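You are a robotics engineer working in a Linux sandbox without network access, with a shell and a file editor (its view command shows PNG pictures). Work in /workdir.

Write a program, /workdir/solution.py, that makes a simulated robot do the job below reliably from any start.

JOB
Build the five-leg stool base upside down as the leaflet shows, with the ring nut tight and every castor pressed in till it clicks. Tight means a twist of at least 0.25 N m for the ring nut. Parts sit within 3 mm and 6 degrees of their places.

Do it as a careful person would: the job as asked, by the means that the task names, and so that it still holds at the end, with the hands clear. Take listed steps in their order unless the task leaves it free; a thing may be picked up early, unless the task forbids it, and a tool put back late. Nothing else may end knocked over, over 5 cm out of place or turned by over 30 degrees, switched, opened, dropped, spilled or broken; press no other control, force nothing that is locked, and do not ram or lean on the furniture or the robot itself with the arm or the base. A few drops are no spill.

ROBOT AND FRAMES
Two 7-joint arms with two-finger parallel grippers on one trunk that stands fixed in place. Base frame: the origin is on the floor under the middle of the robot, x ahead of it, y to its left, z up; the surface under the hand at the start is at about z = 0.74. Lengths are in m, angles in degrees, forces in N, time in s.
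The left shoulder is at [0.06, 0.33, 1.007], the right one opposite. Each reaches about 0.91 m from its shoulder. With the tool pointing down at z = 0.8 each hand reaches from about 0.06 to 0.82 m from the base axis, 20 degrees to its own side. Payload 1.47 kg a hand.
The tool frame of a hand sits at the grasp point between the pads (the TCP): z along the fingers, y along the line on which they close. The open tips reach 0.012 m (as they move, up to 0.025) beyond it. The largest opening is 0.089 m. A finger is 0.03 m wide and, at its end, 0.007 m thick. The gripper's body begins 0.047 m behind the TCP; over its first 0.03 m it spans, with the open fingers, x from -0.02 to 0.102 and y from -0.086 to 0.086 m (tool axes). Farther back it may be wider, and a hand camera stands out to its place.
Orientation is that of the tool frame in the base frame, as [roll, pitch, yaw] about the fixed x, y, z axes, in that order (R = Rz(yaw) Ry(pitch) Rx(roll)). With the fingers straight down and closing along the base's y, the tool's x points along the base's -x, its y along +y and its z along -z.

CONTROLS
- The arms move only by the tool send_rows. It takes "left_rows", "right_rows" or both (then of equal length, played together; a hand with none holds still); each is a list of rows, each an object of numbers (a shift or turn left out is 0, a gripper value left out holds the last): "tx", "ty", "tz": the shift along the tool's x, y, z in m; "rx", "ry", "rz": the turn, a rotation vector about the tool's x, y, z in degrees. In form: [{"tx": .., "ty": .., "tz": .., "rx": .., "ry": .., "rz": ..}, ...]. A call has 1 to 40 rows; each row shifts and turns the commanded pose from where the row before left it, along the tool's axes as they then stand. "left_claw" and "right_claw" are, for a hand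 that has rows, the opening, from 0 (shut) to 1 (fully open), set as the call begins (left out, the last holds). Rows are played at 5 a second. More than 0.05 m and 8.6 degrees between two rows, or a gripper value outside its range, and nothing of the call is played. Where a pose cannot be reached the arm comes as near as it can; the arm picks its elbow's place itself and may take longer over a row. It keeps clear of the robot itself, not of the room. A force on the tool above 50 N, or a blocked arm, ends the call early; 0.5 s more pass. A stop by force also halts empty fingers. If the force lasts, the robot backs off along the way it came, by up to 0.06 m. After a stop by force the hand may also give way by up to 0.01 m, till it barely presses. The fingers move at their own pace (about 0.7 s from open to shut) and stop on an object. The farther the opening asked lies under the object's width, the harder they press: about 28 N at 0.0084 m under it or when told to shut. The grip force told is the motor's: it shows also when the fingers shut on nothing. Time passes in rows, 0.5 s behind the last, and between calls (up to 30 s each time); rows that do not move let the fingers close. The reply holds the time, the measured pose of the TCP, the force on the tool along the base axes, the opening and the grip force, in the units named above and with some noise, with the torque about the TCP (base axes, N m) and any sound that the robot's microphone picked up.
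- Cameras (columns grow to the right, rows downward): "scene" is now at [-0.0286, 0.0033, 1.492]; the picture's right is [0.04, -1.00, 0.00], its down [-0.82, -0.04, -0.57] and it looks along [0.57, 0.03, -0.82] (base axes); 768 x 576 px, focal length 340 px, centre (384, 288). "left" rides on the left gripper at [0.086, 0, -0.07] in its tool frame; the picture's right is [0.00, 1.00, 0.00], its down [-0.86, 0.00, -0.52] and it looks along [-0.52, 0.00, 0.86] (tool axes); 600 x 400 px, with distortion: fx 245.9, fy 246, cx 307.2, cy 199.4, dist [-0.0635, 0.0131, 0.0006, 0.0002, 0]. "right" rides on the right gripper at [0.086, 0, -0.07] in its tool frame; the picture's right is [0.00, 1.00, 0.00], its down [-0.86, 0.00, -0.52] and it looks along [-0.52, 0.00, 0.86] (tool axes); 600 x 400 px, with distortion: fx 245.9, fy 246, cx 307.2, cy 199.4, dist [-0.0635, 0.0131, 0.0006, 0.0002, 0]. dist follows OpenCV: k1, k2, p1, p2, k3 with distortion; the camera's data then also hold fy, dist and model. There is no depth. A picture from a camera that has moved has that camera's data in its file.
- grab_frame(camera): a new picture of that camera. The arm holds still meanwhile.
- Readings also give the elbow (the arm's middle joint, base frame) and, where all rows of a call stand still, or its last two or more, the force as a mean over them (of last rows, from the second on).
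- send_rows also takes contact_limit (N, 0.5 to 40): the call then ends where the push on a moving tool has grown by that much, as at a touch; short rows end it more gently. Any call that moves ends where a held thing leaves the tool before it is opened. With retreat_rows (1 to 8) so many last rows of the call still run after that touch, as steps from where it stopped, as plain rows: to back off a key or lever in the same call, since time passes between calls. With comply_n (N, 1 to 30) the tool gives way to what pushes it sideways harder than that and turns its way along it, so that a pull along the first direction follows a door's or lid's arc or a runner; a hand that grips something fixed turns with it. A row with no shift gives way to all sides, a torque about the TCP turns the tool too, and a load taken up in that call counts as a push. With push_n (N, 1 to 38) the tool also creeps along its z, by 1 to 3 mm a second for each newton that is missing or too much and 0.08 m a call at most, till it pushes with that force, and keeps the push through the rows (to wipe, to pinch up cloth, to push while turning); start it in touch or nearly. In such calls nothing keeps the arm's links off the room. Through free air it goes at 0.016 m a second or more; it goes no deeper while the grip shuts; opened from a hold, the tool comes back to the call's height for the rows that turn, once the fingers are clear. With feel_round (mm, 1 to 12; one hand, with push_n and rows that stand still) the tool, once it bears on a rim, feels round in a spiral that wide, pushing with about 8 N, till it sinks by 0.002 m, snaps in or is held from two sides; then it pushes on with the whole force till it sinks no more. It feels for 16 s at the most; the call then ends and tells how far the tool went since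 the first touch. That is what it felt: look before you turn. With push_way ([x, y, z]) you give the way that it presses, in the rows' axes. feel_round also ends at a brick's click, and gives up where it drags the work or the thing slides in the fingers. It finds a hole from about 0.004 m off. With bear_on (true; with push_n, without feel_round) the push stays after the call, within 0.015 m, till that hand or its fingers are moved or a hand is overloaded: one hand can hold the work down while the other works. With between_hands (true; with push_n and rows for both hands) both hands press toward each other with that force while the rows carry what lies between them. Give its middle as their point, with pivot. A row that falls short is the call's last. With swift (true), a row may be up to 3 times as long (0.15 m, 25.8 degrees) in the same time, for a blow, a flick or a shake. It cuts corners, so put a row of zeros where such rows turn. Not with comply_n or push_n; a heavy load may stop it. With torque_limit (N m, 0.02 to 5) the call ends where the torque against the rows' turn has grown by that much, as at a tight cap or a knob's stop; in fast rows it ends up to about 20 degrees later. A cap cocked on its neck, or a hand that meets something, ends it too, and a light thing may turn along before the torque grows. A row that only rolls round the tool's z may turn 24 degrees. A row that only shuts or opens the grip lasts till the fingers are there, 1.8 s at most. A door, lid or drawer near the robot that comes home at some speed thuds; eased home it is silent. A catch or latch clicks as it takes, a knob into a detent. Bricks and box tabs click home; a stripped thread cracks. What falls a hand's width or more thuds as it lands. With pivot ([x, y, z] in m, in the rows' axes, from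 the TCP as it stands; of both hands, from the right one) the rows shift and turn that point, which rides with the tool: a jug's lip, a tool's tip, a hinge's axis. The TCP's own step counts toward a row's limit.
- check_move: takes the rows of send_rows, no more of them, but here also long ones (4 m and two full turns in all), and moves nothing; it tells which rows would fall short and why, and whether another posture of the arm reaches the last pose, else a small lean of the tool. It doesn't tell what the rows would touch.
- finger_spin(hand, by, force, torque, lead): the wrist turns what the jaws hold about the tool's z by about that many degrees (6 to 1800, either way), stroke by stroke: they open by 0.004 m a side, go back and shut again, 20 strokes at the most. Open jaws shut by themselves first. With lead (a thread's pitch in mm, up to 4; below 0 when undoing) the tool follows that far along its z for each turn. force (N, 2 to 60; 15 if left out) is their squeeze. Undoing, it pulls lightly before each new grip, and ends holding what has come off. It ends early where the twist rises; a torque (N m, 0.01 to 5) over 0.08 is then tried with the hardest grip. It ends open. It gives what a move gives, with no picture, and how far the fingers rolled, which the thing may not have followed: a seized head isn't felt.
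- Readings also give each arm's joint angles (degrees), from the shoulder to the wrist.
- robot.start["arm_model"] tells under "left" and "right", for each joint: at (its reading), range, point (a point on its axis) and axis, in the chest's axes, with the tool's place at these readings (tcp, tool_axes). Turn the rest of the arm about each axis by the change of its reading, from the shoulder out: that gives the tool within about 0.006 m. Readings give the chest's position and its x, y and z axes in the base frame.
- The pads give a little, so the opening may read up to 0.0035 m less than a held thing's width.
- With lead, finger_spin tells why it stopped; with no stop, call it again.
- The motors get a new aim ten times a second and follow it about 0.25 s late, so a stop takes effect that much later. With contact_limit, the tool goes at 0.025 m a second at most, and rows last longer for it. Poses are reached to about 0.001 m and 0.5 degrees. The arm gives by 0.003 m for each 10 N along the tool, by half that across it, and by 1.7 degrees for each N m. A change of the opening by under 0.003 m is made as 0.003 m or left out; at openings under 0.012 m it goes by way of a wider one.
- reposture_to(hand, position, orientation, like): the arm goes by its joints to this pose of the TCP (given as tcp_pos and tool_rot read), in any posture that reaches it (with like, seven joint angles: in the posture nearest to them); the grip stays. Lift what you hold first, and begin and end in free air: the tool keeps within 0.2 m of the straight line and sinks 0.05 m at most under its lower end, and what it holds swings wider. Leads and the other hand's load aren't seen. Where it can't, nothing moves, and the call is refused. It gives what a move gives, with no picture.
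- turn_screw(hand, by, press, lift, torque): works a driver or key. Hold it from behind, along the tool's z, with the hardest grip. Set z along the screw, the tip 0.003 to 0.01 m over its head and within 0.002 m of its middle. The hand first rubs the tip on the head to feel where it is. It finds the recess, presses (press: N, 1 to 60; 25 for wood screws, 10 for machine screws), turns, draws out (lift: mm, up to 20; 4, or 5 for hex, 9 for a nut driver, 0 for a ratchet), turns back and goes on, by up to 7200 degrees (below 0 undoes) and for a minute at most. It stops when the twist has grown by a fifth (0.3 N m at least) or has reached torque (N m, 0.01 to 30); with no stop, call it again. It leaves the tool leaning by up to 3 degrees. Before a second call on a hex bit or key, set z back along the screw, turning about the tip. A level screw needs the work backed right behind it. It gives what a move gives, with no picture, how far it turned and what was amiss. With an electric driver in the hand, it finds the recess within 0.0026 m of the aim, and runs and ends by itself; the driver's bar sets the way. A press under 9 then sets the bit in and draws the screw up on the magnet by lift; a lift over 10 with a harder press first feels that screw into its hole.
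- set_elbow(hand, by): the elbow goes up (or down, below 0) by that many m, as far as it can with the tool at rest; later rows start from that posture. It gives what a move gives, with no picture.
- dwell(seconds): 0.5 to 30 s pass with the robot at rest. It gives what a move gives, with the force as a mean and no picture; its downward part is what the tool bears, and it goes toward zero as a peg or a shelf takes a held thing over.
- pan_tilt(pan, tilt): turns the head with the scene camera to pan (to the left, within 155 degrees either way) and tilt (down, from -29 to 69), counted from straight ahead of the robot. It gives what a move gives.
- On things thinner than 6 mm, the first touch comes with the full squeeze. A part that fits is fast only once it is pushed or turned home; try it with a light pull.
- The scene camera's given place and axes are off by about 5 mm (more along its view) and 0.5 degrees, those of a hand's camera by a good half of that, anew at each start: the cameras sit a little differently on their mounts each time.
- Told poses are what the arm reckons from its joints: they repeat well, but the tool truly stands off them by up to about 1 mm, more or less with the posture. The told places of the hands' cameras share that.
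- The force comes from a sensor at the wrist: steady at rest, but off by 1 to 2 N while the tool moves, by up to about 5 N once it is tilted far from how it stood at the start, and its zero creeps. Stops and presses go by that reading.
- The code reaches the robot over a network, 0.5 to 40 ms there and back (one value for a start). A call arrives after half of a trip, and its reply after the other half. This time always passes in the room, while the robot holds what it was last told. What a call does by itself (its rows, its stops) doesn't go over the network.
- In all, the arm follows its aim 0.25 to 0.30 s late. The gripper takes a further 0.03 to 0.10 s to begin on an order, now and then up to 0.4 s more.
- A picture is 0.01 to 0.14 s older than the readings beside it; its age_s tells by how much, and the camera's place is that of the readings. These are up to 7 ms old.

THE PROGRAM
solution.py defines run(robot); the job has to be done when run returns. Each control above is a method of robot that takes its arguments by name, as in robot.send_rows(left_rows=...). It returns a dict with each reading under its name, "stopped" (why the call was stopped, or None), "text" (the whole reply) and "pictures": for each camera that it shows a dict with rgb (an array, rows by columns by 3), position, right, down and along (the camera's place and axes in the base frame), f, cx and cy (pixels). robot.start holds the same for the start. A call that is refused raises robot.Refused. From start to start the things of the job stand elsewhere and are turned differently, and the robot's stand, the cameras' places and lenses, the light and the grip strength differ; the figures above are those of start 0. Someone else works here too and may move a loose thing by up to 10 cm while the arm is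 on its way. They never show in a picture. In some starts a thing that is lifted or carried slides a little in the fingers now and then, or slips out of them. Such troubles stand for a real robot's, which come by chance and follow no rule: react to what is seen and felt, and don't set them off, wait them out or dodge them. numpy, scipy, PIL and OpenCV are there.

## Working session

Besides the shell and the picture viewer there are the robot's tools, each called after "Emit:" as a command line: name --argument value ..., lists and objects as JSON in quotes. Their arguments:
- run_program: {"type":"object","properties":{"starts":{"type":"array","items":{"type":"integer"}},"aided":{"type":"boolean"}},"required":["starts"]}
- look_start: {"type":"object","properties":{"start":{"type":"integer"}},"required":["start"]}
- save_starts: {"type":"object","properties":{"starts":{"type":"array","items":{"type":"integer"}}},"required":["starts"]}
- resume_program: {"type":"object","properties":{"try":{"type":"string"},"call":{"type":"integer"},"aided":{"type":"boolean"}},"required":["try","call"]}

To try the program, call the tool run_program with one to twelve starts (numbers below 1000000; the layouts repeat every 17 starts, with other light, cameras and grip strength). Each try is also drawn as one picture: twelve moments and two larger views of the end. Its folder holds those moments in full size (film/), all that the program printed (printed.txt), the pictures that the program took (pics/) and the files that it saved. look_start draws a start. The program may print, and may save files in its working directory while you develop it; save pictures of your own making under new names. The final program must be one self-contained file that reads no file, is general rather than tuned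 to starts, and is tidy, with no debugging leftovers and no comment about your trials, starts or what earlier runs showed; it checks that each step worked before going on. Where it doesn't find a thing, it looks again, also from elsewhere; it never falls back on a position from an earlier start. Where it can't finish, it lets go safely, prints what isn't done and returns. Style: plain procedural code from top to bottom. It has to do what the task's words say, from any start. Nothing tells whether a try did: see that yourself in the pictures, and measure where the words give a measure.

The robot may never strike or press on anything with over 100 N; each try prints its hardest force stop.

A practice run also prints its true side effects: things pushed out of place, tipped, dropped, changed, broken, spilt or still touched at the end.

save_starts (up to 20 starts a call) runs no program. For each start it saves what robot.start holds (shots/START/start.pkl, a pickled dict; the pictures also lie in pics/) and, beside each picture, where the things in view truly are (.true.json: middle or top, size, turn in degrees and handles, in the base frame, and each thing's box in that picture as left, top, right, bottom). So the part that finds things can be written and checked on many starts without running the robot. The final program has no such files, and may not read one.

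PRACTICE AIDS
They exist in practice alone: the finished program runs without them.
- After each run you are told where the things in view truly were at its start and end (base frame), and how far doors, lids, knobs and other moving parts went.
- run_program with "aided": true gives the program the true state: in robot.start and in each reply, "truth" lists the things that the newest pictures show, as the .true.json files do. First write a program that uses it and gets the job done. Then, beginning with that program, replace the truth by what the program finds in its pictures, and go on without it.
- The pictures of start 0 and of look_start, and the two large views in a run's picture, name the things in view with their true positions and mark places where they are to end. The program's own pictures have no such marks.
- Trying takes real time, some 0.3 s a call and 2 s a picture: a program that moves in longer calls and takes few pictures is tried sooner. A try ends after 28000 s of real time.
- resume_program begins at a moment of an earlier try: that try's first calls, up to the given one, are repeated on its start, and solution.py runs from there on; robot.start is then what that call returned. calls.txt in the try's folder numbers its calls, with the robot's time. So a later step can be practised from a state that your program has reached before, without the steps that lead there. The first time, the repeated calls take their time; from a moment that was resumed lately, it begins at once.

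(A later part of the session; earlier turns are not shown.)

```bash
cd /workdir && cat src/i_handling.py
```

```text
# ---------------------------------------------------------------- taking and placing parts

# How high over its place a part is held while it is lined up.
LOOK_FROM = {"hub": 0.03, "leg": 0.043, "plate": 0.036, "nut": 0.02, "insert": 0.023, "castor": 0.06}
PLAY = (0.3, 0.3, 0.2, 0.1, 0.1, 1.5)
NEARBY = [np.eye(4), turn(Z, 2.3), turn(Z, -2.3), shift(0.004), shift(-0.004), shift(0, 0.004), shift(0, -0.004)]


def fit_together(part, views, *extra):
    """A part fitted to fresh pictures together with what is fitted to it, and with extra riders."""
    riders = [(rider, PLAY) for rider in riders_of(part) if all(rider is not more for more, _ in extra)] + list(extra)
    spread = (3, 3, 1, 0.4, 0.4, 3) if part["kind"] == "castor" else (3, 3, 2, 4, 4, 4)
    if part["firm"]:
        spread = (3, 3, 0.05, 0.02, 0.02, 1 if part["state"] == "built" else 3)
    return refit(part, views, spread, CLOSE_UP, things_but(part, *(rider for rider, _ in riders)), riders=riders)


def see(part, views):
    """Put a part's pose right from fresh pictures; False where they don't show it at or near its place."""
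    before, best = part["pose"], {"share": 0}
    for start in NEARBY if views else []:
        move(part, before @ start)
        fit = fit_together(part, views)
        if fit["share"] > best["share"] + 0.04:
            best = fit
        if best["share"] > 0.45:
            break
    move(part, best["pose"] if best["share"] > 0.33 else before)
    return best["share"] > 0.33


def shows(view, points):
    """The share of these points (base frame) that neither a hand nor its load hides."""
    return np.mean(~behind_hands(view, points) & ~behind_parts(camera_of(view)[:3, 3], points, view["load"]))


def ring(frame, radius):
    return np.array([(frame @ turn(Z, angle) @ shift(radius))[:3, 3] for angle in ROUND])


def stem_hidden(view, part):
    """Whether this is a castor whose stem the picture doesn't show, so that its tilt cannot be told."""
    stem = ring(part["pose"] @ shift(z=0.008), 0.0075)
    return part["kind"] == "castor" and shows({**view, "load": [part]}, stem) < 0.45


def slid_poses(part):
    """Poses in the hand to which a part may have slid from where it was gripped, the nearest first."""
    gripped, pitches = part["gripped"], [turn(Y, degrees) for degrees in (0, -10, 10, -20, 20, -30, 30)]
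    if part["grasp"]["use"] == "fetch":
        return [turn(X, roll) @ turn(Z, yaw) @ pitch @ gripped
                for roll in (0, -20, 20) for yaw in (0, -20, 20) for pitch in pitches]
    aside, out, axle = (4, 5, gripped @ WHEEL) if part["kind"] == "castor" else (1, 2, np.eye(4))
    slides = [0.004 * np.array([x, 0, z]) for x in range(-aside, aside + 1) for z in range(-1, out + 1)]
    return [shift(*slide) @ axle @ pitch @ inverse(axle) @ gripped
            for slide in sorted(slides, key=length) for pitch in pitches]


def see_held(hand, view):
    """Find how a part sits in the fingers, also after a slide; returns the share of its edges that bear that out."""
    part, frame = ROBOT["held"][hand], tool(hand)
    kind, loosely = part["kind"], part["grasp"]["use"] == "fetch"
    blind = not loosely and stem_hidden(view, {"kind": kind, "pose": frame @ part["gripped"]})
    spread = (2, 2, 2, 6, 6, 6) if loosely else (1.2, 1, 1.5, 0.5, 0.4, 0.5) if blind else (1.2, 1, 1.5, 1, 2, 1)

    def fitted(in_hand):
        guess = {"kind": kind, "pose": frame @ in_hand}
        return refit(guess, [{**view, "load": []}], spread, CLOSE_UP, axes=frame[:3, :3])

    fit = slid = fitted(part["gripped"])
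    for start in slid_poses(part) if fit["share"] < 0.42 and not blind else []:
        trial = fitted(start)
        if trial["share"] > slid["share"] and (loosely or not stem_hidden(view, trial)):
            slid = trial
        if slid["share"] > 0.53:
            break
    if slid["share"] > max(fit["share"] + 0.05, 0.35):
        fit, part["gripped"] = slid, inverse(frame) @ slid["pose"]
    if fit["share"] > 0.2:
        part["in_hand"] = inverse(frame) @ fit["pose"]
    part["pose"] = frame @ part["in_hand"]
    return fit["share"]


def approach(hand, target, width):
    """Bring the open hand to a short way before a grasp; False where there is no way."""
    if other(hand) not in ROBOT["held"]:
        park(other(hand))
    set_opening(hand, width)
    return travel(hand, target @ shift(z=-0.075), target)


def close_in(hand, target):
    """The last part of the way to a grasp, ready to stop at a touch; then the fingers shut."""
    glide(hand, target @ shift(z=-0.045))
    glide(hand, target, contact_limit=5)
    require(length(tool(hand)[:3, 3] - target[:3, 3]) < 0.004, f"the {hand} hand met something")
    set_opening(hand, 0)


def back_off(hand, width):
    set_opening(hand, width)
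    glide(hand, tool(hand) @ shift(z=-0.065))


def grip(hand, part, grasp):
    """Shut a hand on a part; False where the arm has no way to it."""
    part["shunned"].append((hand, part["pose"] @ grasp["pose"]))
    if not approach(hand, part["pose"] @ grasp["pose"], grasp["open"]):
        return False
    views, points = [look(hand)], hand_points(grasp["open"])
    require(see(part, views), f"the {part['kind']} is not where it was")
    target = part["pose"] @ grasp["pose"]
    for thing in without(loose_parts(), part):
        if gap_to([thing], apply(target, points)).min() < 0.012:
            see(thing, views)
    if clearance(target[None], points, things_but(part))[0] < -0.001:
        return False
    close_in(hand, target)
    least = 0.6 * grasp["width"] if grasp["use"] == "fetch" else grasp["width"] - 0.005
    require(least < opening(hand) < grasp["open"] - 0.005, f"the {part['kind']} was not gripped well")
    in_hand = inverse(tool(hand)) @ part["pose"]
    miss = (in_hand - inverse(grasp["pose"]))[:3, 3]
    if opening(hand) < grasp["width"] + 0.003:
        in_hand = shift(miss[0], 0, miss[2]) @ inverse(grasp["pose"])
    part.update(grasp=grasp, gripped=in_hand, in_hand=in_hand, opening=opening(hand), shunned=[], firm=False)
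    ROBOT["held"][hand] = part
    return True


def pick(hand, part, grasp):
    """Take a part from where it lies or from the other hand; False where the arm has no way to it."""
    giver = holder_of(part)
    if not grip(hand, part, grasp):
        return False
    if giver:
        del ROBOT["held"][giver]
        back_off(giver, 0.06)
        park(giver)
    else:
        axis = part["pose"][:3, 2] if part["pose"][2, 2] > 0.85 and part["kind"] == "castor" else Z
        stopped = glide(hand, shift(*0.03 * axis) @ tool(hand), step=0.008) or glide(hand, shift(z=0.04) @ tool(hand))
        require(not stopped, f"the {part['kind']} did not come up with the hand")
    require(opening(hand) > 0.005, f"the {part['kind']} slipped out")
    return True


def tool_over(hand, place, height):
    return shift(z=height) @ pose_of(place) @ inverse(ROBOT["held"][hand]["in_hand"])


def offset_from(hand, place):
    """Where the held part stands from its place."""
    return (tool(hand) @ ROBOT["held"][hand]["in_hand"] - pose_of(place))[:3, 3]


def hover(hand, place):
    """Carry the held part to a little over its place; False where there is no way."""
    if other(hand) not in ROBOT["held"]:
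        park(other(hand))
    height = max(0.055, 0.025 + LOOK_FROM[ROBOT["held"][hand]["kind"]] * bool(place["base"]))
    return travel(hand, tool_over(hand, place, 0 if place["giver"] else height), tool_over(hand, place, 0))


def carry(hand, places):
    """Carry the held part to the easiest of these places that there is a way to."""
    return next((place for place in by_ease(hand, places)[:12] if hover(hand, place)), None)


def from_its_slot(leg):
    """The pose of a built leg that runs from its slot in the hub to where its socket was seen."""
    slot, socket = (leg["base"]["pose"] @ leg["seat"])[:3, 3], (leg["pose"] @ SOCKET)[:3, 3]
    return shift(*socket) @ turn(Z, heading_of(socket - slot)) @ inverse(SOCKET)


def line_up(hand, place):
    """Put the held part in line over its seat, by what the hand's camera shows of both; returns the pictures."""
    part, base, views = ROBOT["held"][hand], place["base"], []
    kind, height = part["kind"], LOOK_FROM[part["kind"]]
    for attempt in range(4):
        view = look(hand)
        views.append(view)
        share = see_held(hand, view)
        require(share > 0.2 and opening(hand) > part["opening"] - 0.002, f"the {kind} has slid in the fingers")
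        hidden = kind == "castor" and shows(view, ring(pose_of(place) @ shift(z=0.024), 0.0116)) < 0.5
        if (hidden or not see(base, [view])) and attempt == 0:
            views = look_around(hand, pose_of(place)[:3, 3], 0.26, 2)
            require(see(base, views), f"the {base['kind']} has moved")
            require(hover(hand, place), f"there is no free way for the {hand} arm")
        if base["kind"] == "leg":
            move(base, from_its_slot(base))
        offset = offset_from(hand, place)
        if length(offset[:2]) < 0.0006 and offset[2] < height + 0.003:
            break
        glide(hand, tool_over(hand, place, height))
    least, slide = 0.35, 0.0
    if kind == "castor":
        least += 0.04 * (not stem_hidden(view, part))
        slide = length(((part["in_hand"] - inverse(part["grasp"]["pose"])) @ WHEEL)[:3, 3])
    require(share > least - 0.01 * part["mishaps"] and slide < 0.011 + 0.003 * part["mishaps"],
            f"the {kind} has slid in the fingers")
    return views


def lower(hand, place, beyond):
    """Lower the part till it touches or is beyond its seat by so much; returns how high over its seat it is.

    Where it catches early, the hand feels for the hole.
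    """
    part, ROBOT["heard"] = ROBOT["held"][hand], ""
    entered, near, force = (0.021, 0.005, 12) if part["kind"] == "castor" else (0.005, 0.003, 7)
    if part["kind"] == "castor":
        glide(hand, tool_over(hand, place, 0.035))
    glide(hand, tool_over(hand, place, -beyond), step=0.004, contact_limit=5, comply_n=2)
    for attempt in range(3):
        if not clicked() and offset_from(hand, place)[2] > (0.01 if attempt == 2 else entered):
            play(hand, [{}] * 5, push_n=8, feel_round=4, push_way=(-tool(hand)[2, :3]).tolist())
        if not clicked() and offset_from(hand, place)[2] > near:
            down = shift(z=-offset_from(hand, place)[2] - beyond)
            glide(hand, down @ tool(hand), step=0.004, contact_limit=force, comply_n=2)
    return offset_from(hand, place)[2]


def bear_down(hand, force):
    """Push down in short steps, giving way sideways, till it clicks, slides or the force is there; then ease off."""
    start, zero, sent = tool(hand)[:3, 3], reading(hand, "contact_force"), np.zeros(3)
    for _ in range(18):
        push = reading(hand, "contact_force") - zero
        if clicked() or push[2] > force or start[2] - tool(hand)[2, 3] > 0.014:
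            break
        step = np.append(push[:2] / 6000, -np.clip((force - push[2]) / 3500, 0.0025, 0.008))
        glide(hand, shift(*step) @ tool(hand), step=0.002)
        sent += step
    glide(hand, shift(*(tool(hand)[:3, 3] - start - sent)) @ tool(hand), step=0.005)


def tamp(part, top, force):
    """Press down on a point of a part with the fingertips; returns how far over that point they came to rest."""
    ROBOT["heard"] = ""
    grasps = [grasp for grasp in GRASPS[part["kind"]] if grasp["use"] == "fit"]
    frames = [pose((part["pose"] @ grasp["pose"])[:3, :3], top) for grasp in grasps]
    frames = np.array([frame @ shift(0.015 * np.sign(round(frame[2, 0], 1)), 0, -tip_reach(0.014)) for frame in frames])
    cost = effort(frames, 0.014, things_but(part)) + [[length(tool(hand)[:3, 3] - top) > 0.15] for hand in HANDS]
    for side, best in zip(*np.unravel_index(np.argsort(cost, None)[:6], cost.shape)):
        hand, frame = HANDS[side], frames[best]
        if np.isfinite(cost[side, best]) and approach(hand, frame, 0.014):
            glide(hand, shift(z=0.015) @ frame)
            glide(hand, shift(z=-0.005) @ frame, step=0.002, contact_limit=4)
            bear_down(hand, force)
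            height = tool(hand)[2, 3] - frame[2, 3]
            glide(hand, shift(z=0.06) @ frame)
            return height
    raise Failed(f"the {part['kind']} cannot be pressed down")


def let_go(hand):
    part = ROBOT["held"].pop(hand)
    part["pose"] = tool(hand) @ part["in_hand"]
    back_off(hand, part["grasp"]["open"] + 0.002)


def put(hand, place):
    """Set the part that hovers over a place down there; one that is held out for the other hand stays."""
    part = ROBOT["held"][hand]
    see_held(hand, look(hand))
    if place["giver"]:
        return
    glide(hand, tool_over(hand, place, 0.035 if part["kind"] == "castor" else 0.025))
    glide(hand, tool_over(hand, place, -0.012), step=0.003, contact_limit=3)
    let_go(hand)
    part.update(pose=pose_of(place), firm=part["kind"] != "castor" and pose_of(place)[2, 2] > 0.999)
    part["stops"].append(part["pose"])
    if not (part["firm"] and see(part, [look(hand)])):
        hunt(part)


def bring(part, goals):
    """Get a part over one of the goals, by stopovers if need be: the hand that holds it, and the goal."""
    for _ in range(10):
        chosen = plan(part, goals)
        if not chosen:
            make_room(part, goals)
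            continue
        hand, grasp, stops = chosen
        if pick(hand, part, grasp):
            place = carry(hand, goals + stops) or carry(hand, stopovers(part))
            require(place, f"there is no place for the {part['kind']}")
            if any(place is goal for goal in goals):
                return hand, place
            put(hand, place)
    raise Failed(f"the {part['kind']} cannot be brought to its place")


def ease_of(part):
    """The least effort of taking a part, with a stopover counted in where the grasp cannot fit it."""
    grasps = GRASPS[part["kind"]]
    return (pick_efforts(part, grasps, things_but(part)) + STOP_COST * ~used_to(grasps, "fit")).min()


def make_room(part, goals):
    """Move aside the loose part that is most in the way."""
    skin = MODELS[part["kind"]]["skin"][:200]
    points = np.vstack([apply(part["pose"], skin), apply(pose_of(goals[0]), skin)])
    loose = without(loose_parts(), part)
    gaps = [gap_to([thing], points, 0.1).min() + np.isinf(ease_of(thing)) for thing in loose]
    require(min(gaps, default=1) < 0.08, f"the {part['kind']} is out of reach")
    put_aside(loose[int(np.argmin(gaps))])


def put_aside(part):
    """Lay a part down away from where it is and from where the legs are to go."""
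    ghosts = [{"kind": "leg", "pose": parts_of("hub")[0]["pose"] @ seat} for seat in LEG_SEATS]
    places = table_places(part, things_but() + ghosts)
    require(places and plan(part, places), f"the {part['kind']} is in the way")
    put(*bring(part, places))


def find_stool():
    """See that the hub stands where it was; if not, find it anew, by its legs once it has some."""
    hub = parts_of("hub")[0]
    before, legs = hub["pose"], parts_of("leg", state="built")
    if not legs:
        return hunt(hub)
    for leg in legs:
        move(leg, before @ leg["seat"])
    views = look_around(nearer_hand(before[:3, 3]), before[:3, 3], 0.3, 3)
    if see(hub, views):
        return
    views += look_everywhere()
    for leg in find(whole_table(views), "leg", 5, parts_of(*BOARDS)):
        frames = [leg["pose"] @ inverse(seat) for seat in LEG_SEATS]
        move(hub, min(frames, key=lambda frame: turn_between(frame, before)))
        if see(hub, best_views(views, hub["pose"][:3, 3], 3)):
            return
    move(hub, before)
    raise Failed("the stool is not to be found")


def draw_back():
    """Note what has slipped out of a hand, and take the hands that carry nothing away from the work."""
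    command("dwell", seconds=1)
    for hand in HANDS:
        if hand in ROBOT["held"] and opening(hand) < 0.005:
            held = ROBOT["held"].pop(hand)
            held["pose"] = tool(hand) @ held["in_hand"]
        if hand not in ROBOT["held"] and tool(hand)[2, 3] < ROOM["table"] + 0.2:
            back_off(hand, max(opening(hand) + 0.012, 0.04))


def recover(part, thoroughly):
    """After a mishap: draw the hands back, set down what they hold, and find the stool and the part again."""
    hub, lost = parts_of("hub")[0], [part] + without(ROBOT["held"].values(), part)
    draw_back()
    for hand, held in list(ROBOT["held"].items()):
        if glide(hand, shift(z=0.05) @ tool(hand), step=0.004, contact_limit=15 if held is hub else 7):
            let_go(hand)
    if not holder_of(hub):
        find_stool()
    for hand, held in list(ROBOT["held"].items()):
        place = carry(hand, table_places(held, things_but()))
        require(place, f"there is no place for the {held['kind']}")
        put(hand, place)
        lost = without(lost, held)
    for thing in without(lost, hub):
        if thing["state"] == "loose":
            hunt(thing)
    if thoroughly:
        look_again()
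```

```bash
cd /workdir && cat src/e_sight.py src/g_motion.py
```

```text
# ---------------------------------------------------------------- pictures

PIXEL_SHIFT = np.array([-0.5, 0.55])
CLOSE_UP = (12, 6, 3, 2.5)


def tip_reach(width):
    """How far the fingertips stand beyond the TCP at this opening."""
    return np.sqrt(0.055 ** 2 - (0.0355 - (FULL_OPENING - width) / 2) ** 2) - 0.030


def hand_boxes(width):
    """Boxes (middles and half sizes, tool frame) that cover the fingers, the body and the camera."""
    half, tip = width / 2, tip_reach(width)
    spans = []
    for side in (1, -1):
        for x, inner, outer, back, front in ((0.015, half, half + 0.007, tip - 0.022, tip),
                                             (0.015, half, half + 0.012, tip - 0.047, tip - 0.022),
                                             (0.016, half, half + 0.04, tip - 0.075, tip - 0.047),
                                             (0.018, 0.02, 0.055 + half / 2, -0.1, tip - 0.075)):
            spans.append([(-x, x), sorted((side * inner, side * outer)), (back, front)])
    spans.append([(-0.022, 0.022), (-0.03, 0.03), (-0.09, -0.047)])
    spans.append([(-0.04, 0.04), (-0.05, 0.05), (-0.17, -0.077)])
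    spans.append([(0.062, 0.104), (-0.02, 0.02), (-0.11, -0.047)])
    spans = np.array(spans)
    return spans.mean(2), (spans[..., 1] - spans[..., 0]) / 2


def camera_of(view):
    """The camera's true pose: the told one, put right by what was learnt of its mount."""
    return view["told"] @ ROBOT["mount"][view["camera"]]


def make_view(camera, picture):
    axes = np.array([picture["right"], picture["down"], picture["along"]]).T
    told = pose(Rotation.from_matrix(axes).as_matrix(), picture["position"])
    smooth = cv2.GaussianBlur(picture["rgb"].astype(np.float32), (0, 0), 0.7)
    slopes = [np.rint(cv2.Sobel(smooth, cv2.CV_32F, dx, 1 - dx, scale=2)).astype(np.int16) for dx in (1, 0)]
    return {
        "camera": camera, "told": told, "rgb": picture["rgb"], "slopes": slopes,
        "grain": float(np.median(np.abs(slopes[0]))) / 16 + 0.25,
        "focus": np.array([picture["f"], picture.get("fy", picture["f"])]),
        "centre": np.array([picture["cx"], picture["cy"]]) + PIXEL_SHIFT,
        "lens": [float(value) for value in picture.get("dist", np.zeros(5))],
        "hands": {hand: (tool(hand), opening(hand), joints(hand)) for hand in HANDS},
        "load": [{"kind": part["kind"], "pose": tool(hand) @ part["in_hand"]}
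                 for hand, part in ROBOT["held"].items() if hand == camera],
    }


def pixels(view, points):
    """Where points, given in the camera's frame, show in its picture."""
    depth = np.maximum(points[..., 2], 1e-3)
    x, y = np.clip(points[..., 0] / depth, -2, 2), np.clip(points[..., 1] / depth, -2, 2)
    k1, k2, p1, p2, k3 = view["lens"]
    r2 = x * x + y * y
    gain = 1 + r2 * (k1 + r2 * (k2 + r2 * k3))
    bent = np.stack([x * gain + 2 * p1 * x * y + p2 * (r2 + 2 * x * x),
                     y * gain + p1 * (r2 + 2 * y * y) + 2 * p2 * x * y], -1)
    return bent * view["focus"] + view["centre"]


def in_picture(view, spots, margin=3):
    rows, columns = view["rgb"].shape[:2]
    return ((spots > margin) & (spots < np.array([columns, rows]) - 1 - margin)).all(-1)


def sample(image, spots):
    """The image's values at a two-dimensional array of pixel places."""
    return cv2.remap(image, spots.astype(np.float32), None, cv2.INTER_LINEAR, borderMode=cv2.BORDER_REPLICATE)


def behind_hands(view, points, margin=0.0015):
    """Which points (base frame) are hidden from the camera by a hand or an arm."""
    eye = camera_of(view)[:3, 3]
    hidden = np.zeros(len(points), bool)
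    for hand, (frame, width, posture) in view["hands"].items():
        middles, halves = hand_boxes(width)
        if hand == view["camera"]:
            middles, halves = middles[:-1], halves[:-1]
        else:
            centres, radii = arm_balls(hand, posture[None])
            rays = points - eye
            share = np.clip((centres[0] - eye) @ rays.T / (rays * rays).sum(1), 0, 1)
            hidden |= (length(eye + share[..., None] * rays - centres[0][:, None]) < radii[:, None] + 0.01).any(0)
        start = apply(inverse(frame), eye[None])
        rays = apply(inverse(frame), points) - start + 1e-9
        ends = [(middles[:, None] + side * (halves[:, None] + margin) - start) / rays for side in (1, -1)]
        enter, leave = np.minimum(*ends).max(2), np.maximum(*ends).min(2)
        hidden |= ((enter < leave) & (enter < 1) & (leave > 0)).any(0)
    return hidden


RAY_STEPS = np.concatenate([np.arange(0.001, 0.012, 0.0012), np.geomspace(0.013, 0.16, 26)])[:, None, None]


def behind_parts(eye, points, parts):
    """Which points (base frame) are hidden from eye by these parts."""
    hidden = np.zeros(len(points), bool)
    if len(points):
        trail = points + RAY_STEPS * unit(eye - points)
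        low, high = trail.min((0, 1)), trail.max((0, 1))
        for part in parts:
            model = MODELS[part["kind"]]
            skin = apply(part["pose"], model["skin"][:80])
            if (skin.max(0) > low - 0.01).all() and (skin.min(0) < high + 0.01).all():
                hidden |= (distance_to(model, apply(inverse(part["pose"]), trail)) < 0).any(0)
    return hidden


def seen_edges(view, kind, seen_at, others):
    """The visible edge points (part's frame) of a part that stands at seen_at in the camera's frame."""
    camera = camera_of(view)
    model, frame = MODELS[kind], camera @ seen_at
    points, tangents, outward = outline(model, inverse(seen_at)[:3, 3])
    local = apply(seen_at, points)
    keep = in_picture(view, pixels(view, local)) & (local[:, 2] > 0.03)
    keep &= np.abs(np.sum(unit(local) * (tangents @ seen_at[:3, :3].T), 1)) < 0.94
    keep &= distance_to(model, points) < 1.2 * model["cell"]
    lifted = apply(frame, points + 0.9 * model["cell"] * outward)
    keep[keep] = ~behind_hands(view, apply(frame, points[keep]))
    keep[keep] = ~behind_parts(camera[:3, 3], lifted[keep], [{"kind": kind, "pose": frame}, *view["load"], *others])
    return points[keep], tangents[keep]


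def find_edges(view, spots, normals, reach):
    """Along each normal: where the picture has edges (pixels from the spot) and how clear they are."""
    step = 0.5 if reach < 6 else 1.0
    offsets = np.arange(-reach - step, reach + 1.5 * step, step)
    sideways = normals[:, ::-1] * [1, -1]
    trail = spots[:, None] + offsets[:, None] * normals[:, None]
    dx, dy = (sum(sample(slope, trail + aside * sideways[:, None]) for aside in (-1.3, 0, 1.3)) / 48
              for slope in view["slopes"])
    across = length(dx * normals[:, None, None, 0] + dy * normals[:, None, None, 1]) / np.sqrt(3)
    along = length(dx * sideways[:, None, None, 0] + dy * sideways[:, None, None, 1]) / np.sqrt(3)
    before, here, after = across[:, :-2], across[:, 1:-1], across[:, 2:]
    peak = (here > before) & (here >= after)
    places = offsets[1:-1] + step * 0.5 * (after - before) / np.maximum(2 * here - before - after, 1e-6) * peak
    clear = np.maximum(0, here - 1.2 * along[:, 1:-1] - 1.3 * view["grain"])
    return places, peak * clear / (clear + 2.5)


def align(sightings, place, spread, reaches):
    """Fit models' edges to pictures.

    A sighting is (view, kind, parts that may hide it); place(values) gives, for each sighting, the
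    part's pose in the camera's frame; spread is how far each value is expected to be from zero.
    Returns the values and, for each sighting, how many edge points are borne out and how many should show.
    """
    values = np.zeros(len(spread))
    for reach in reaches:
        poses = place(values)
        trials = np.array([place(values + 1e-5 * change) for change in np.eye(len(values))])
        rates, places, clear, owners = [], [], [], []
        for k, (view, kind, others) in enumerate(sightings):
            points, tangents = seen_edges(view, kind, poses[k], others)
            if len(points) == 0:
                continue
            spots = pixels(view, apply(poses[k], points))
            normals = unit(pixels(view, apply(poses[k], points + 1e-4 * tangents)) - spots)[:, ::-1] * [1, -1]
            rates.append(((pixels(view, apply(trials[:, k], points)) - spots) * normals).sum(2).T / 1e-5)
            found = find_edges(view, spots, normals, reach)
            places.append(found[0])
            clear.append(found[1])
            owners += [k] * len(points)
        if not rates:
            return values, np.zeros(len(sightings)), np.zeros(len(sightings))
        rates, places, clear = np.vstack(rates) * spread, np.vstack(places), np.vstack(clear)
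        change = np.zeros(len(values))
        for blur in np.geomspace(reach / 2, max(0.6, reach / 8), 10):
            pull = clear * np.exp(-0.5 * ((places - (rates @ change)[:, None]) / blur) ** 2)
            total = pull.sum(1)
            weight = total / (total + 0.2)
            goal = (pull * places).sum(1) / (total + 1e-9)
            weighted = rates.T * weight / 2.0
            change = np.linalg.solve(weighted @ rates + np.eye(len(values)), weighted @ goal - values / spread)
        values = values + change * spread
    return values, np.bincount(owners, weight, len(sightings)), np.bincount(owners, None, len(sightings))


def in_si(spread):
    """Shifts in mm and turns in degrees, as metres and radians."""
    return np.array(spread) * ([0.001] * 3 + [np.pi / 180] * 3)


def refit(part, views, spread, reaches=(8, 4, 2.5), others=(), axes=None, riders=()):
    """A part's pose fitted to pictures, with the share of its edge points that they bear out.

    The spread is in mm and degrees, along axes or else the base's. Riders are parts that move along,
    each with the play that it has in its own frame; they are fitted too.
    """
    group, middle = [part] + [rider for rider, _ in riders], pose(axes, middle_of(part))
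    cameras = np.array([inverse(camera_of(view)) for view in views]).reshape(-1, 1, 4, 4)
    members = inverse(middle) @ np.array([member["pose"] for member in group])

    def poses_at(values):
        plays = nudge(np.vstack([np.zeros(6), values[6:].reshape(-1, 6)]))
        return middle @ nudge(values[:6]) @ members @ plays

    sightings = [(view, member["kind"], without([*group, *others], member)) for view in views for member in group]
    spreads = in_si([spread] + [play for _, play in riders]).ravel()
    values, *counts = align(sightings, lambda values: (cameras @ poses_at(values)).reshape(-1, 4, 4), spreads, reaches)
    borne, due = np.reshape(counts, (2, -1, len(group))).sum(1)
    fits = [{"kind": member["kind"], "pose": frame, "share": good / max(count, 50), "proof": good - 0.3 * count}
            for member, frame, good, count in zip(group, poses_at(values), borne, due)]
    return {**fits[0], "riders": fits[1:]}


def calibrate(views, hub):
    """Learn how a camera sits on its mount from its pictures of the hub; False where they don't agree."""
    camera, points = views[0]["camera"], MODELS["hub"]["skin"][:60]
    fits = [refit(hub, [view], (5, 5, 5, 1, 1, 3), CLOSE_UP) for view in views]
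    seen = [pixels(view, apply(inverse(camera_of(view)) @ fit["pose"], points)) for view, fit in zip(views, fits)]
    spread = in_si([(3, 3, 3, 0.35, 0.35, 0.35), (3, 3, 0.3, 0.02, 0.02, 2)]).ravel()

    def misses(values):
        mount, slide = nudge(values.reshape(2, 6))
        spots = [pixels(view, apply(inverse(view["told"] @ mount) @ hub["pose"] @ slide, points)) for view in views]
        return np.append(np.subtract(spots, seen) / 2, values / spread)

    result = optimize.least_squares(misses, np.zeros(12), x_scale=spread)
    if min(fit["share"] for fit in fits) < 0.3 or result.fun[:-12].std() > 0.5:
        return False
    ROBOT["mount"][camera] = nudge(result.x[:6])
    return True
# ---------------------------------------------------------------- moving

CAMERA_ON_TOOL = shift(0.0863, 0, -0.0707) @ turn(Y, -31.14) @ turn(Z, 90)


def hand_points(width):
    """Points on the outside of a hand at this opening (tool frame)."""
    points = []
    for middle, half in zip(*hand_boxes(width)):
        spacing = 0.009 if middle[2] > -0.04 else 0.02
        axes = [np.linspace(-1, 1, int(2 * size / spacing) + 2) for size in half]
        grid = np.stack(np.meshgrid(*axes), -1).reshape(-1, 3)
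        points.append(middle + half * grid[np.abs(grid).max(1) == 1])
    return np.vstack(points)


def clearance(frames, points, things):
    """For each pose, how near these points of it come to the room, the arms' feet or things."""
    result = [np.zeros(0)]
    for first in range(0, len(frames), 200):
        placed = apply(frames[first:first + 200], points)
        feet = [length((placed - shoulder(hand))[..., :2]) - 0.07 for hand in HANDS]
        result.append(np.minimum.reduce([room_gap(placed), gap_to(things, placed, 0.022), *feet]).min(1))
    return np.concatenate(result)


def rows_between(start, end, step):
    """Rows that carry the tool from one pose to another along a straight line."""
    way = inverse(start) @ end
    spin = Rotation.from_matrix(way[:3, :3]).as_rotvec()
    count = min(36, int(max(length(way[:3, 3]) / step, np.degrees(length(spin)) / 8)) + 1)
    rows = []
    for k in range(count):
        move = Rotation.from_rotvec(-spin * k / count).apply(way[:3, 3])
        values = np.concatenate([move, np.degrees(spin)]) / count
        rows.append(dict(zip(("tx", "ty", "tz", "rx", "ry", "rz"), values.tolist())))
    return rows


def play(hand, rows, width=None, **options):
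    """Play rows; returns why they were stopped, or None."""
    if width is not None:
        options[hand + "_claw"] = float(np.clip(width / FULL_OPENING, 0, 1))
    return command("send_rows", **{hand + "_rows": rows}, **options)["stopped"]


def glide(hand, target, step=0.025, **options):
    return play(hand, rows_between(tool(hand), target, step) + [{}], **options)


def set_opening(hand, width):
    play(hand, [{}] * 3, width)


def way_is_clear(hand, start, end, points, things):
    """Whether the arm and these points of the hand stay clear between two postures."""
    postures = np.linspace(start, end, int(np.abs(end - start).max() / 0.05) + 6)
    gap = arm_gap(hand, postures, joints(other(hand)))
    if gap.min() < min(0.024, gap[0], gap[-1]) - 0.004:
        return False
    tools = forward(hand, postures)[0]
    gone = np.cumsum(length(np.diff(tools[:, :3, 3], axis=0, prepend=tools[:1, :3, 3])))
    gap = clearance(tools, points, things)
    need = np.minimum(gap[0] + 0.1 * gone, gap[-1] + 0.1 * (gone[-1] - gone)) - 0.003
    return (gap > np.minimum(need, 0.018)).all()


def rest_pose(hand):
    if hand == "left":
        return downward((0.42, 0.54, 1.08), 15)
    return downward((0.46, ROOM["wall"] + 0.2, 1.12), 0)


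def detours(hand, target, goal):
    """Tool poses and postures to go by: the way's two ends, raised and drawn in, and the resting place."""
    rest, frames = rest_pose(hand), [rest_pose(hand), downward((0.45, shoulder(hand)[1] / 2, 1.05), 0)]
    for end in (tool(hand), target):
        inward = (rest[:3, 3] - end[:3, 3]) * [1, 1, 0]
        frames += [shift(*(share * inward + rise * Z)) @ end
                   for share, rise in ((0, 0.05), (0.1, 0.1), (0.3, 0.17), (0.7, max(0, 1.05 - end[2, 3])))]
        frames.append(downward(end[:3, 3] + 0.3 * inward + 0.15 * Z, heading_of(end[:3, 3] - shoulder(hand))))
    postures, cost = postures_for(hand, np.array(frames), joints(other(hand)), (joints(hand) + goal) / 2)
    swung = [end + np.radians([inward, -15, 0, 0, 0, 0, 0]) for end in (joints(hand), goal) for inward in (0, 20, 40)]
    postures = np.vstack([postures[np.isfinite(cost)], swung])
    postures = postures[np.isfinite(strain(hand, postures, joints(other(hand))))]
    return forward(hand, postures)[0], postures


def travel(hand, target, then=None):
    """Bring the tool to a pose through free air, in an easy posture; False where there is no way."""
    here, beside, load = joints(hand), joints(other(hand)), ROBOT["held"].get(hand)
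    points, things = hand_points(opening(hand)), without(ROOM["parts"], load)
    if load:
        points = np.vstack([points, apply(load["in_hand"], MODELS[load["kind"]]["skin"][:250])])
    goal, cost = postures_for(hand, target[None], beside, here, None if then is None else then[None])
    if np.isinf(cost[0]):
        return False
    frames, postures = detours(hand, target, goal[0])
    usable = clearance(frames, points, things) > 0.02
    stops = [(target, goal[0]), (None, here), *zip(frames[usable], postures[usable])]
    routes, reached = [(0.0, 0.0, [1])], set()
    while routes:
        _, spent, route = heapq.heappop(routes)
        posture = stops[route[-1]][1]
        if route[-1] in reached or (route[1:] and not way_is_clear(hand, stops[route[-2]][1], posture, points, things)):
            continue
        if route[-1] == 0:
            return all(swing(hand, *stops[k]) for k in route[1:])
        reached.add(route[-1])
        for k, (_, onward) in enumerate(stops):
            total = spent + 0.6 + length(onward - posture)
            heapq.heappush(routes, (total + length(goal[0] - onward) + 0.6 * (k > 0), total, route + [k]))
    return False


def swing(hand, target, posture):
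    """Go by the joints; a way that the robot turns down is split in two."""
    stops = [(target, posture)]
    while stops:
        frame, like = stops[-1]
        angles = Rotation.from_matrix(frame[:3, :3]).as_euler("xyz", degrees=True)
        try:
            reply = command("reposture_to", hand=hand, position=frame[:3, 3].tolist(),
                            orientation=angles.tolist(), like=np.degrees(like).tolist())
        except Failed:
            if np.abs(like - joints(hand)).max() < 0.3:
                return False
            halfway = (like + joints(hand)) / 2
            stops.append((forward(hand, halfway[None])[0][0], halfway))
            continue
        require(not reply["stopped"], f"the {hand} arm was stopped on its way")
        stops.pop()
    return True


def go(hand, target, then=None):
    require(travel(hand, target, then), f"there is no free way for the {hand} arm")


def park(hand):
    if length(tool(hand)[:3, 3] - rest_pose(hand)[:3, 3]) > 0.02:
        go(hand, rest_pose(hand))
    ROBOT["rest"][hand] = joints(hand)


# ---------------------------------------------------------------- looking

def look(camera):
    """A new picture, taken once the arm has come to rest."""
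    if camera in HANDS:
        play(camera, [{}])
    return make_view(camera, command("grab_frame", camera=camera)["pictures"][camera])


def look_around(hand, point, distance, count):
    """Up to count pictures of a point from different sides."""
    park(other(hand))
    views, outward = [], heading_of(point - shoulder(hand))
    for side, pitch in ((-80, 5), (0, 31), (80, 5), (140, 15), (-140, 15), (-45, 5), (45, 5), (0, 5),
                        (-50, 60), (50, 60), (0, 60), (-45, 31), (45, 31), (0, 45)):
        frame = downward((0, 0, 0), outward + side, pitch)
        camera = frame @ CAMERA_ON_TOOL
        if len(views) < count and all(angle_between(view["told"][:3, 2], camera[:3, 2]) > 14 for view in views):
            if travel(hand, shift(*(point - camera[:3, 3] - distance * camera[:3, 2])) @ frame):
                views.append(look(hand))
    return views


def look_everywhere():
    """Pictures of the whole table, from both hands and the head."""
    near, far, wall = max(0.43, ROOM["front"] + 0.14), min(0.68, ROOM["front"] + 0.38), ROOM["wall"]
    rounds = {"left": [(near + 0.02, 0.45, 0, 0), (far + 0.02, 0.47, 0, 31), (far, 0.42, -90, 0),
                       (near, 0.42, -90, 0), (near + 0.06, 0.2, -30, 20)],
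              "right": [(near + 0.02, wall + 0.24, 0, 0), (near, wall + 0.19, -90, 20), (far, wall + 0.19, -90, 20),
                        (far + 0.02, wall + 0.22, 0, 31), (far, wall + 0.27, 90, 0), (near, wall + 0.28, 90, 0),
                        (near + 0.08, -0.04, 30, 20)]}
    views = []
    for hand in HANDS:
        park(other(hand))
        for x, y, heading, pitch in rounds[hand]:
            if travel(hand, downward((x, y, ROOM["table"] + 0.26), heading, pitch)):
                views.append(look(hand))
    park("right")
    return views + [look("scene")]


def whole_table(views):
    return paint_volume(views, (ROOM["front"] - 0.1, ROOM["wall"] - 0.04), (ROOM["front"] + 0.7, 0.8))


def nearer_hand(point):
    return min(HANDS, key=lambda hand: length(point - shoulder(hand)) + 0.25 * (hand in ROBOT["held"]))


def note_found(part, fit):
    move(part, fit["pose"])
    part["firm"] = fit.get("firm", False)


def hunt(part):
    """Find a part that may not be where it was: at that place, around it, then on the whole table."""
    kind, things = part["kind"], things_but(part)
    point = np.append(middle_of(part)[:2], min(middle_of(part)[2], ROOM["table"] + 0.04))
    for hand in HANDS:
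        if hand not in ROBOT["held"] and opening(hand) < 0.06:
            set_opening(hand, FULL_OPENING)
    distance = 0.22 if kind in ("castor", "insert") else 0.3
    views = look_around(nearer_hand(point), point, distance, 4 if kind == "castor" else 3)
    fit = full_fit(part, views, things) if views[1:] else {"share": 0}
    found = [fit] if fit["share"] > 0.42 and proven(fit, views, things) and not sunk(kind, fit["pose"], things) else []
    if views and not found:
        found = find(paint_volume(views, point[:2] - 0.2, point[:2] + 0.2), kind, 1, things)
    found = found or find(whole_table(views + look_everywhere()), kind, 1, things)
    require(found, f"the {kind} is not to be found")
    note_found(part, found[0])


def look_again():
    """Look at the whole table anew, and find the loose parts that are no longer where they were."""
    volume = whole_table(look_everywhere())
    for part in loose_parts():
        views = best_views(volume["views"], middle_of(part), 5)
        share = refit(part, views, (2, 2, 2, 3, 3, 3), others=things_but(part))["share"] if views else 1
        if share < 0.3:
            for fit in find(volume, part["kind"], 1, things_but(part)):
                if fit["share"] > share + 0.1:
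                    note_found(part, fit)
```

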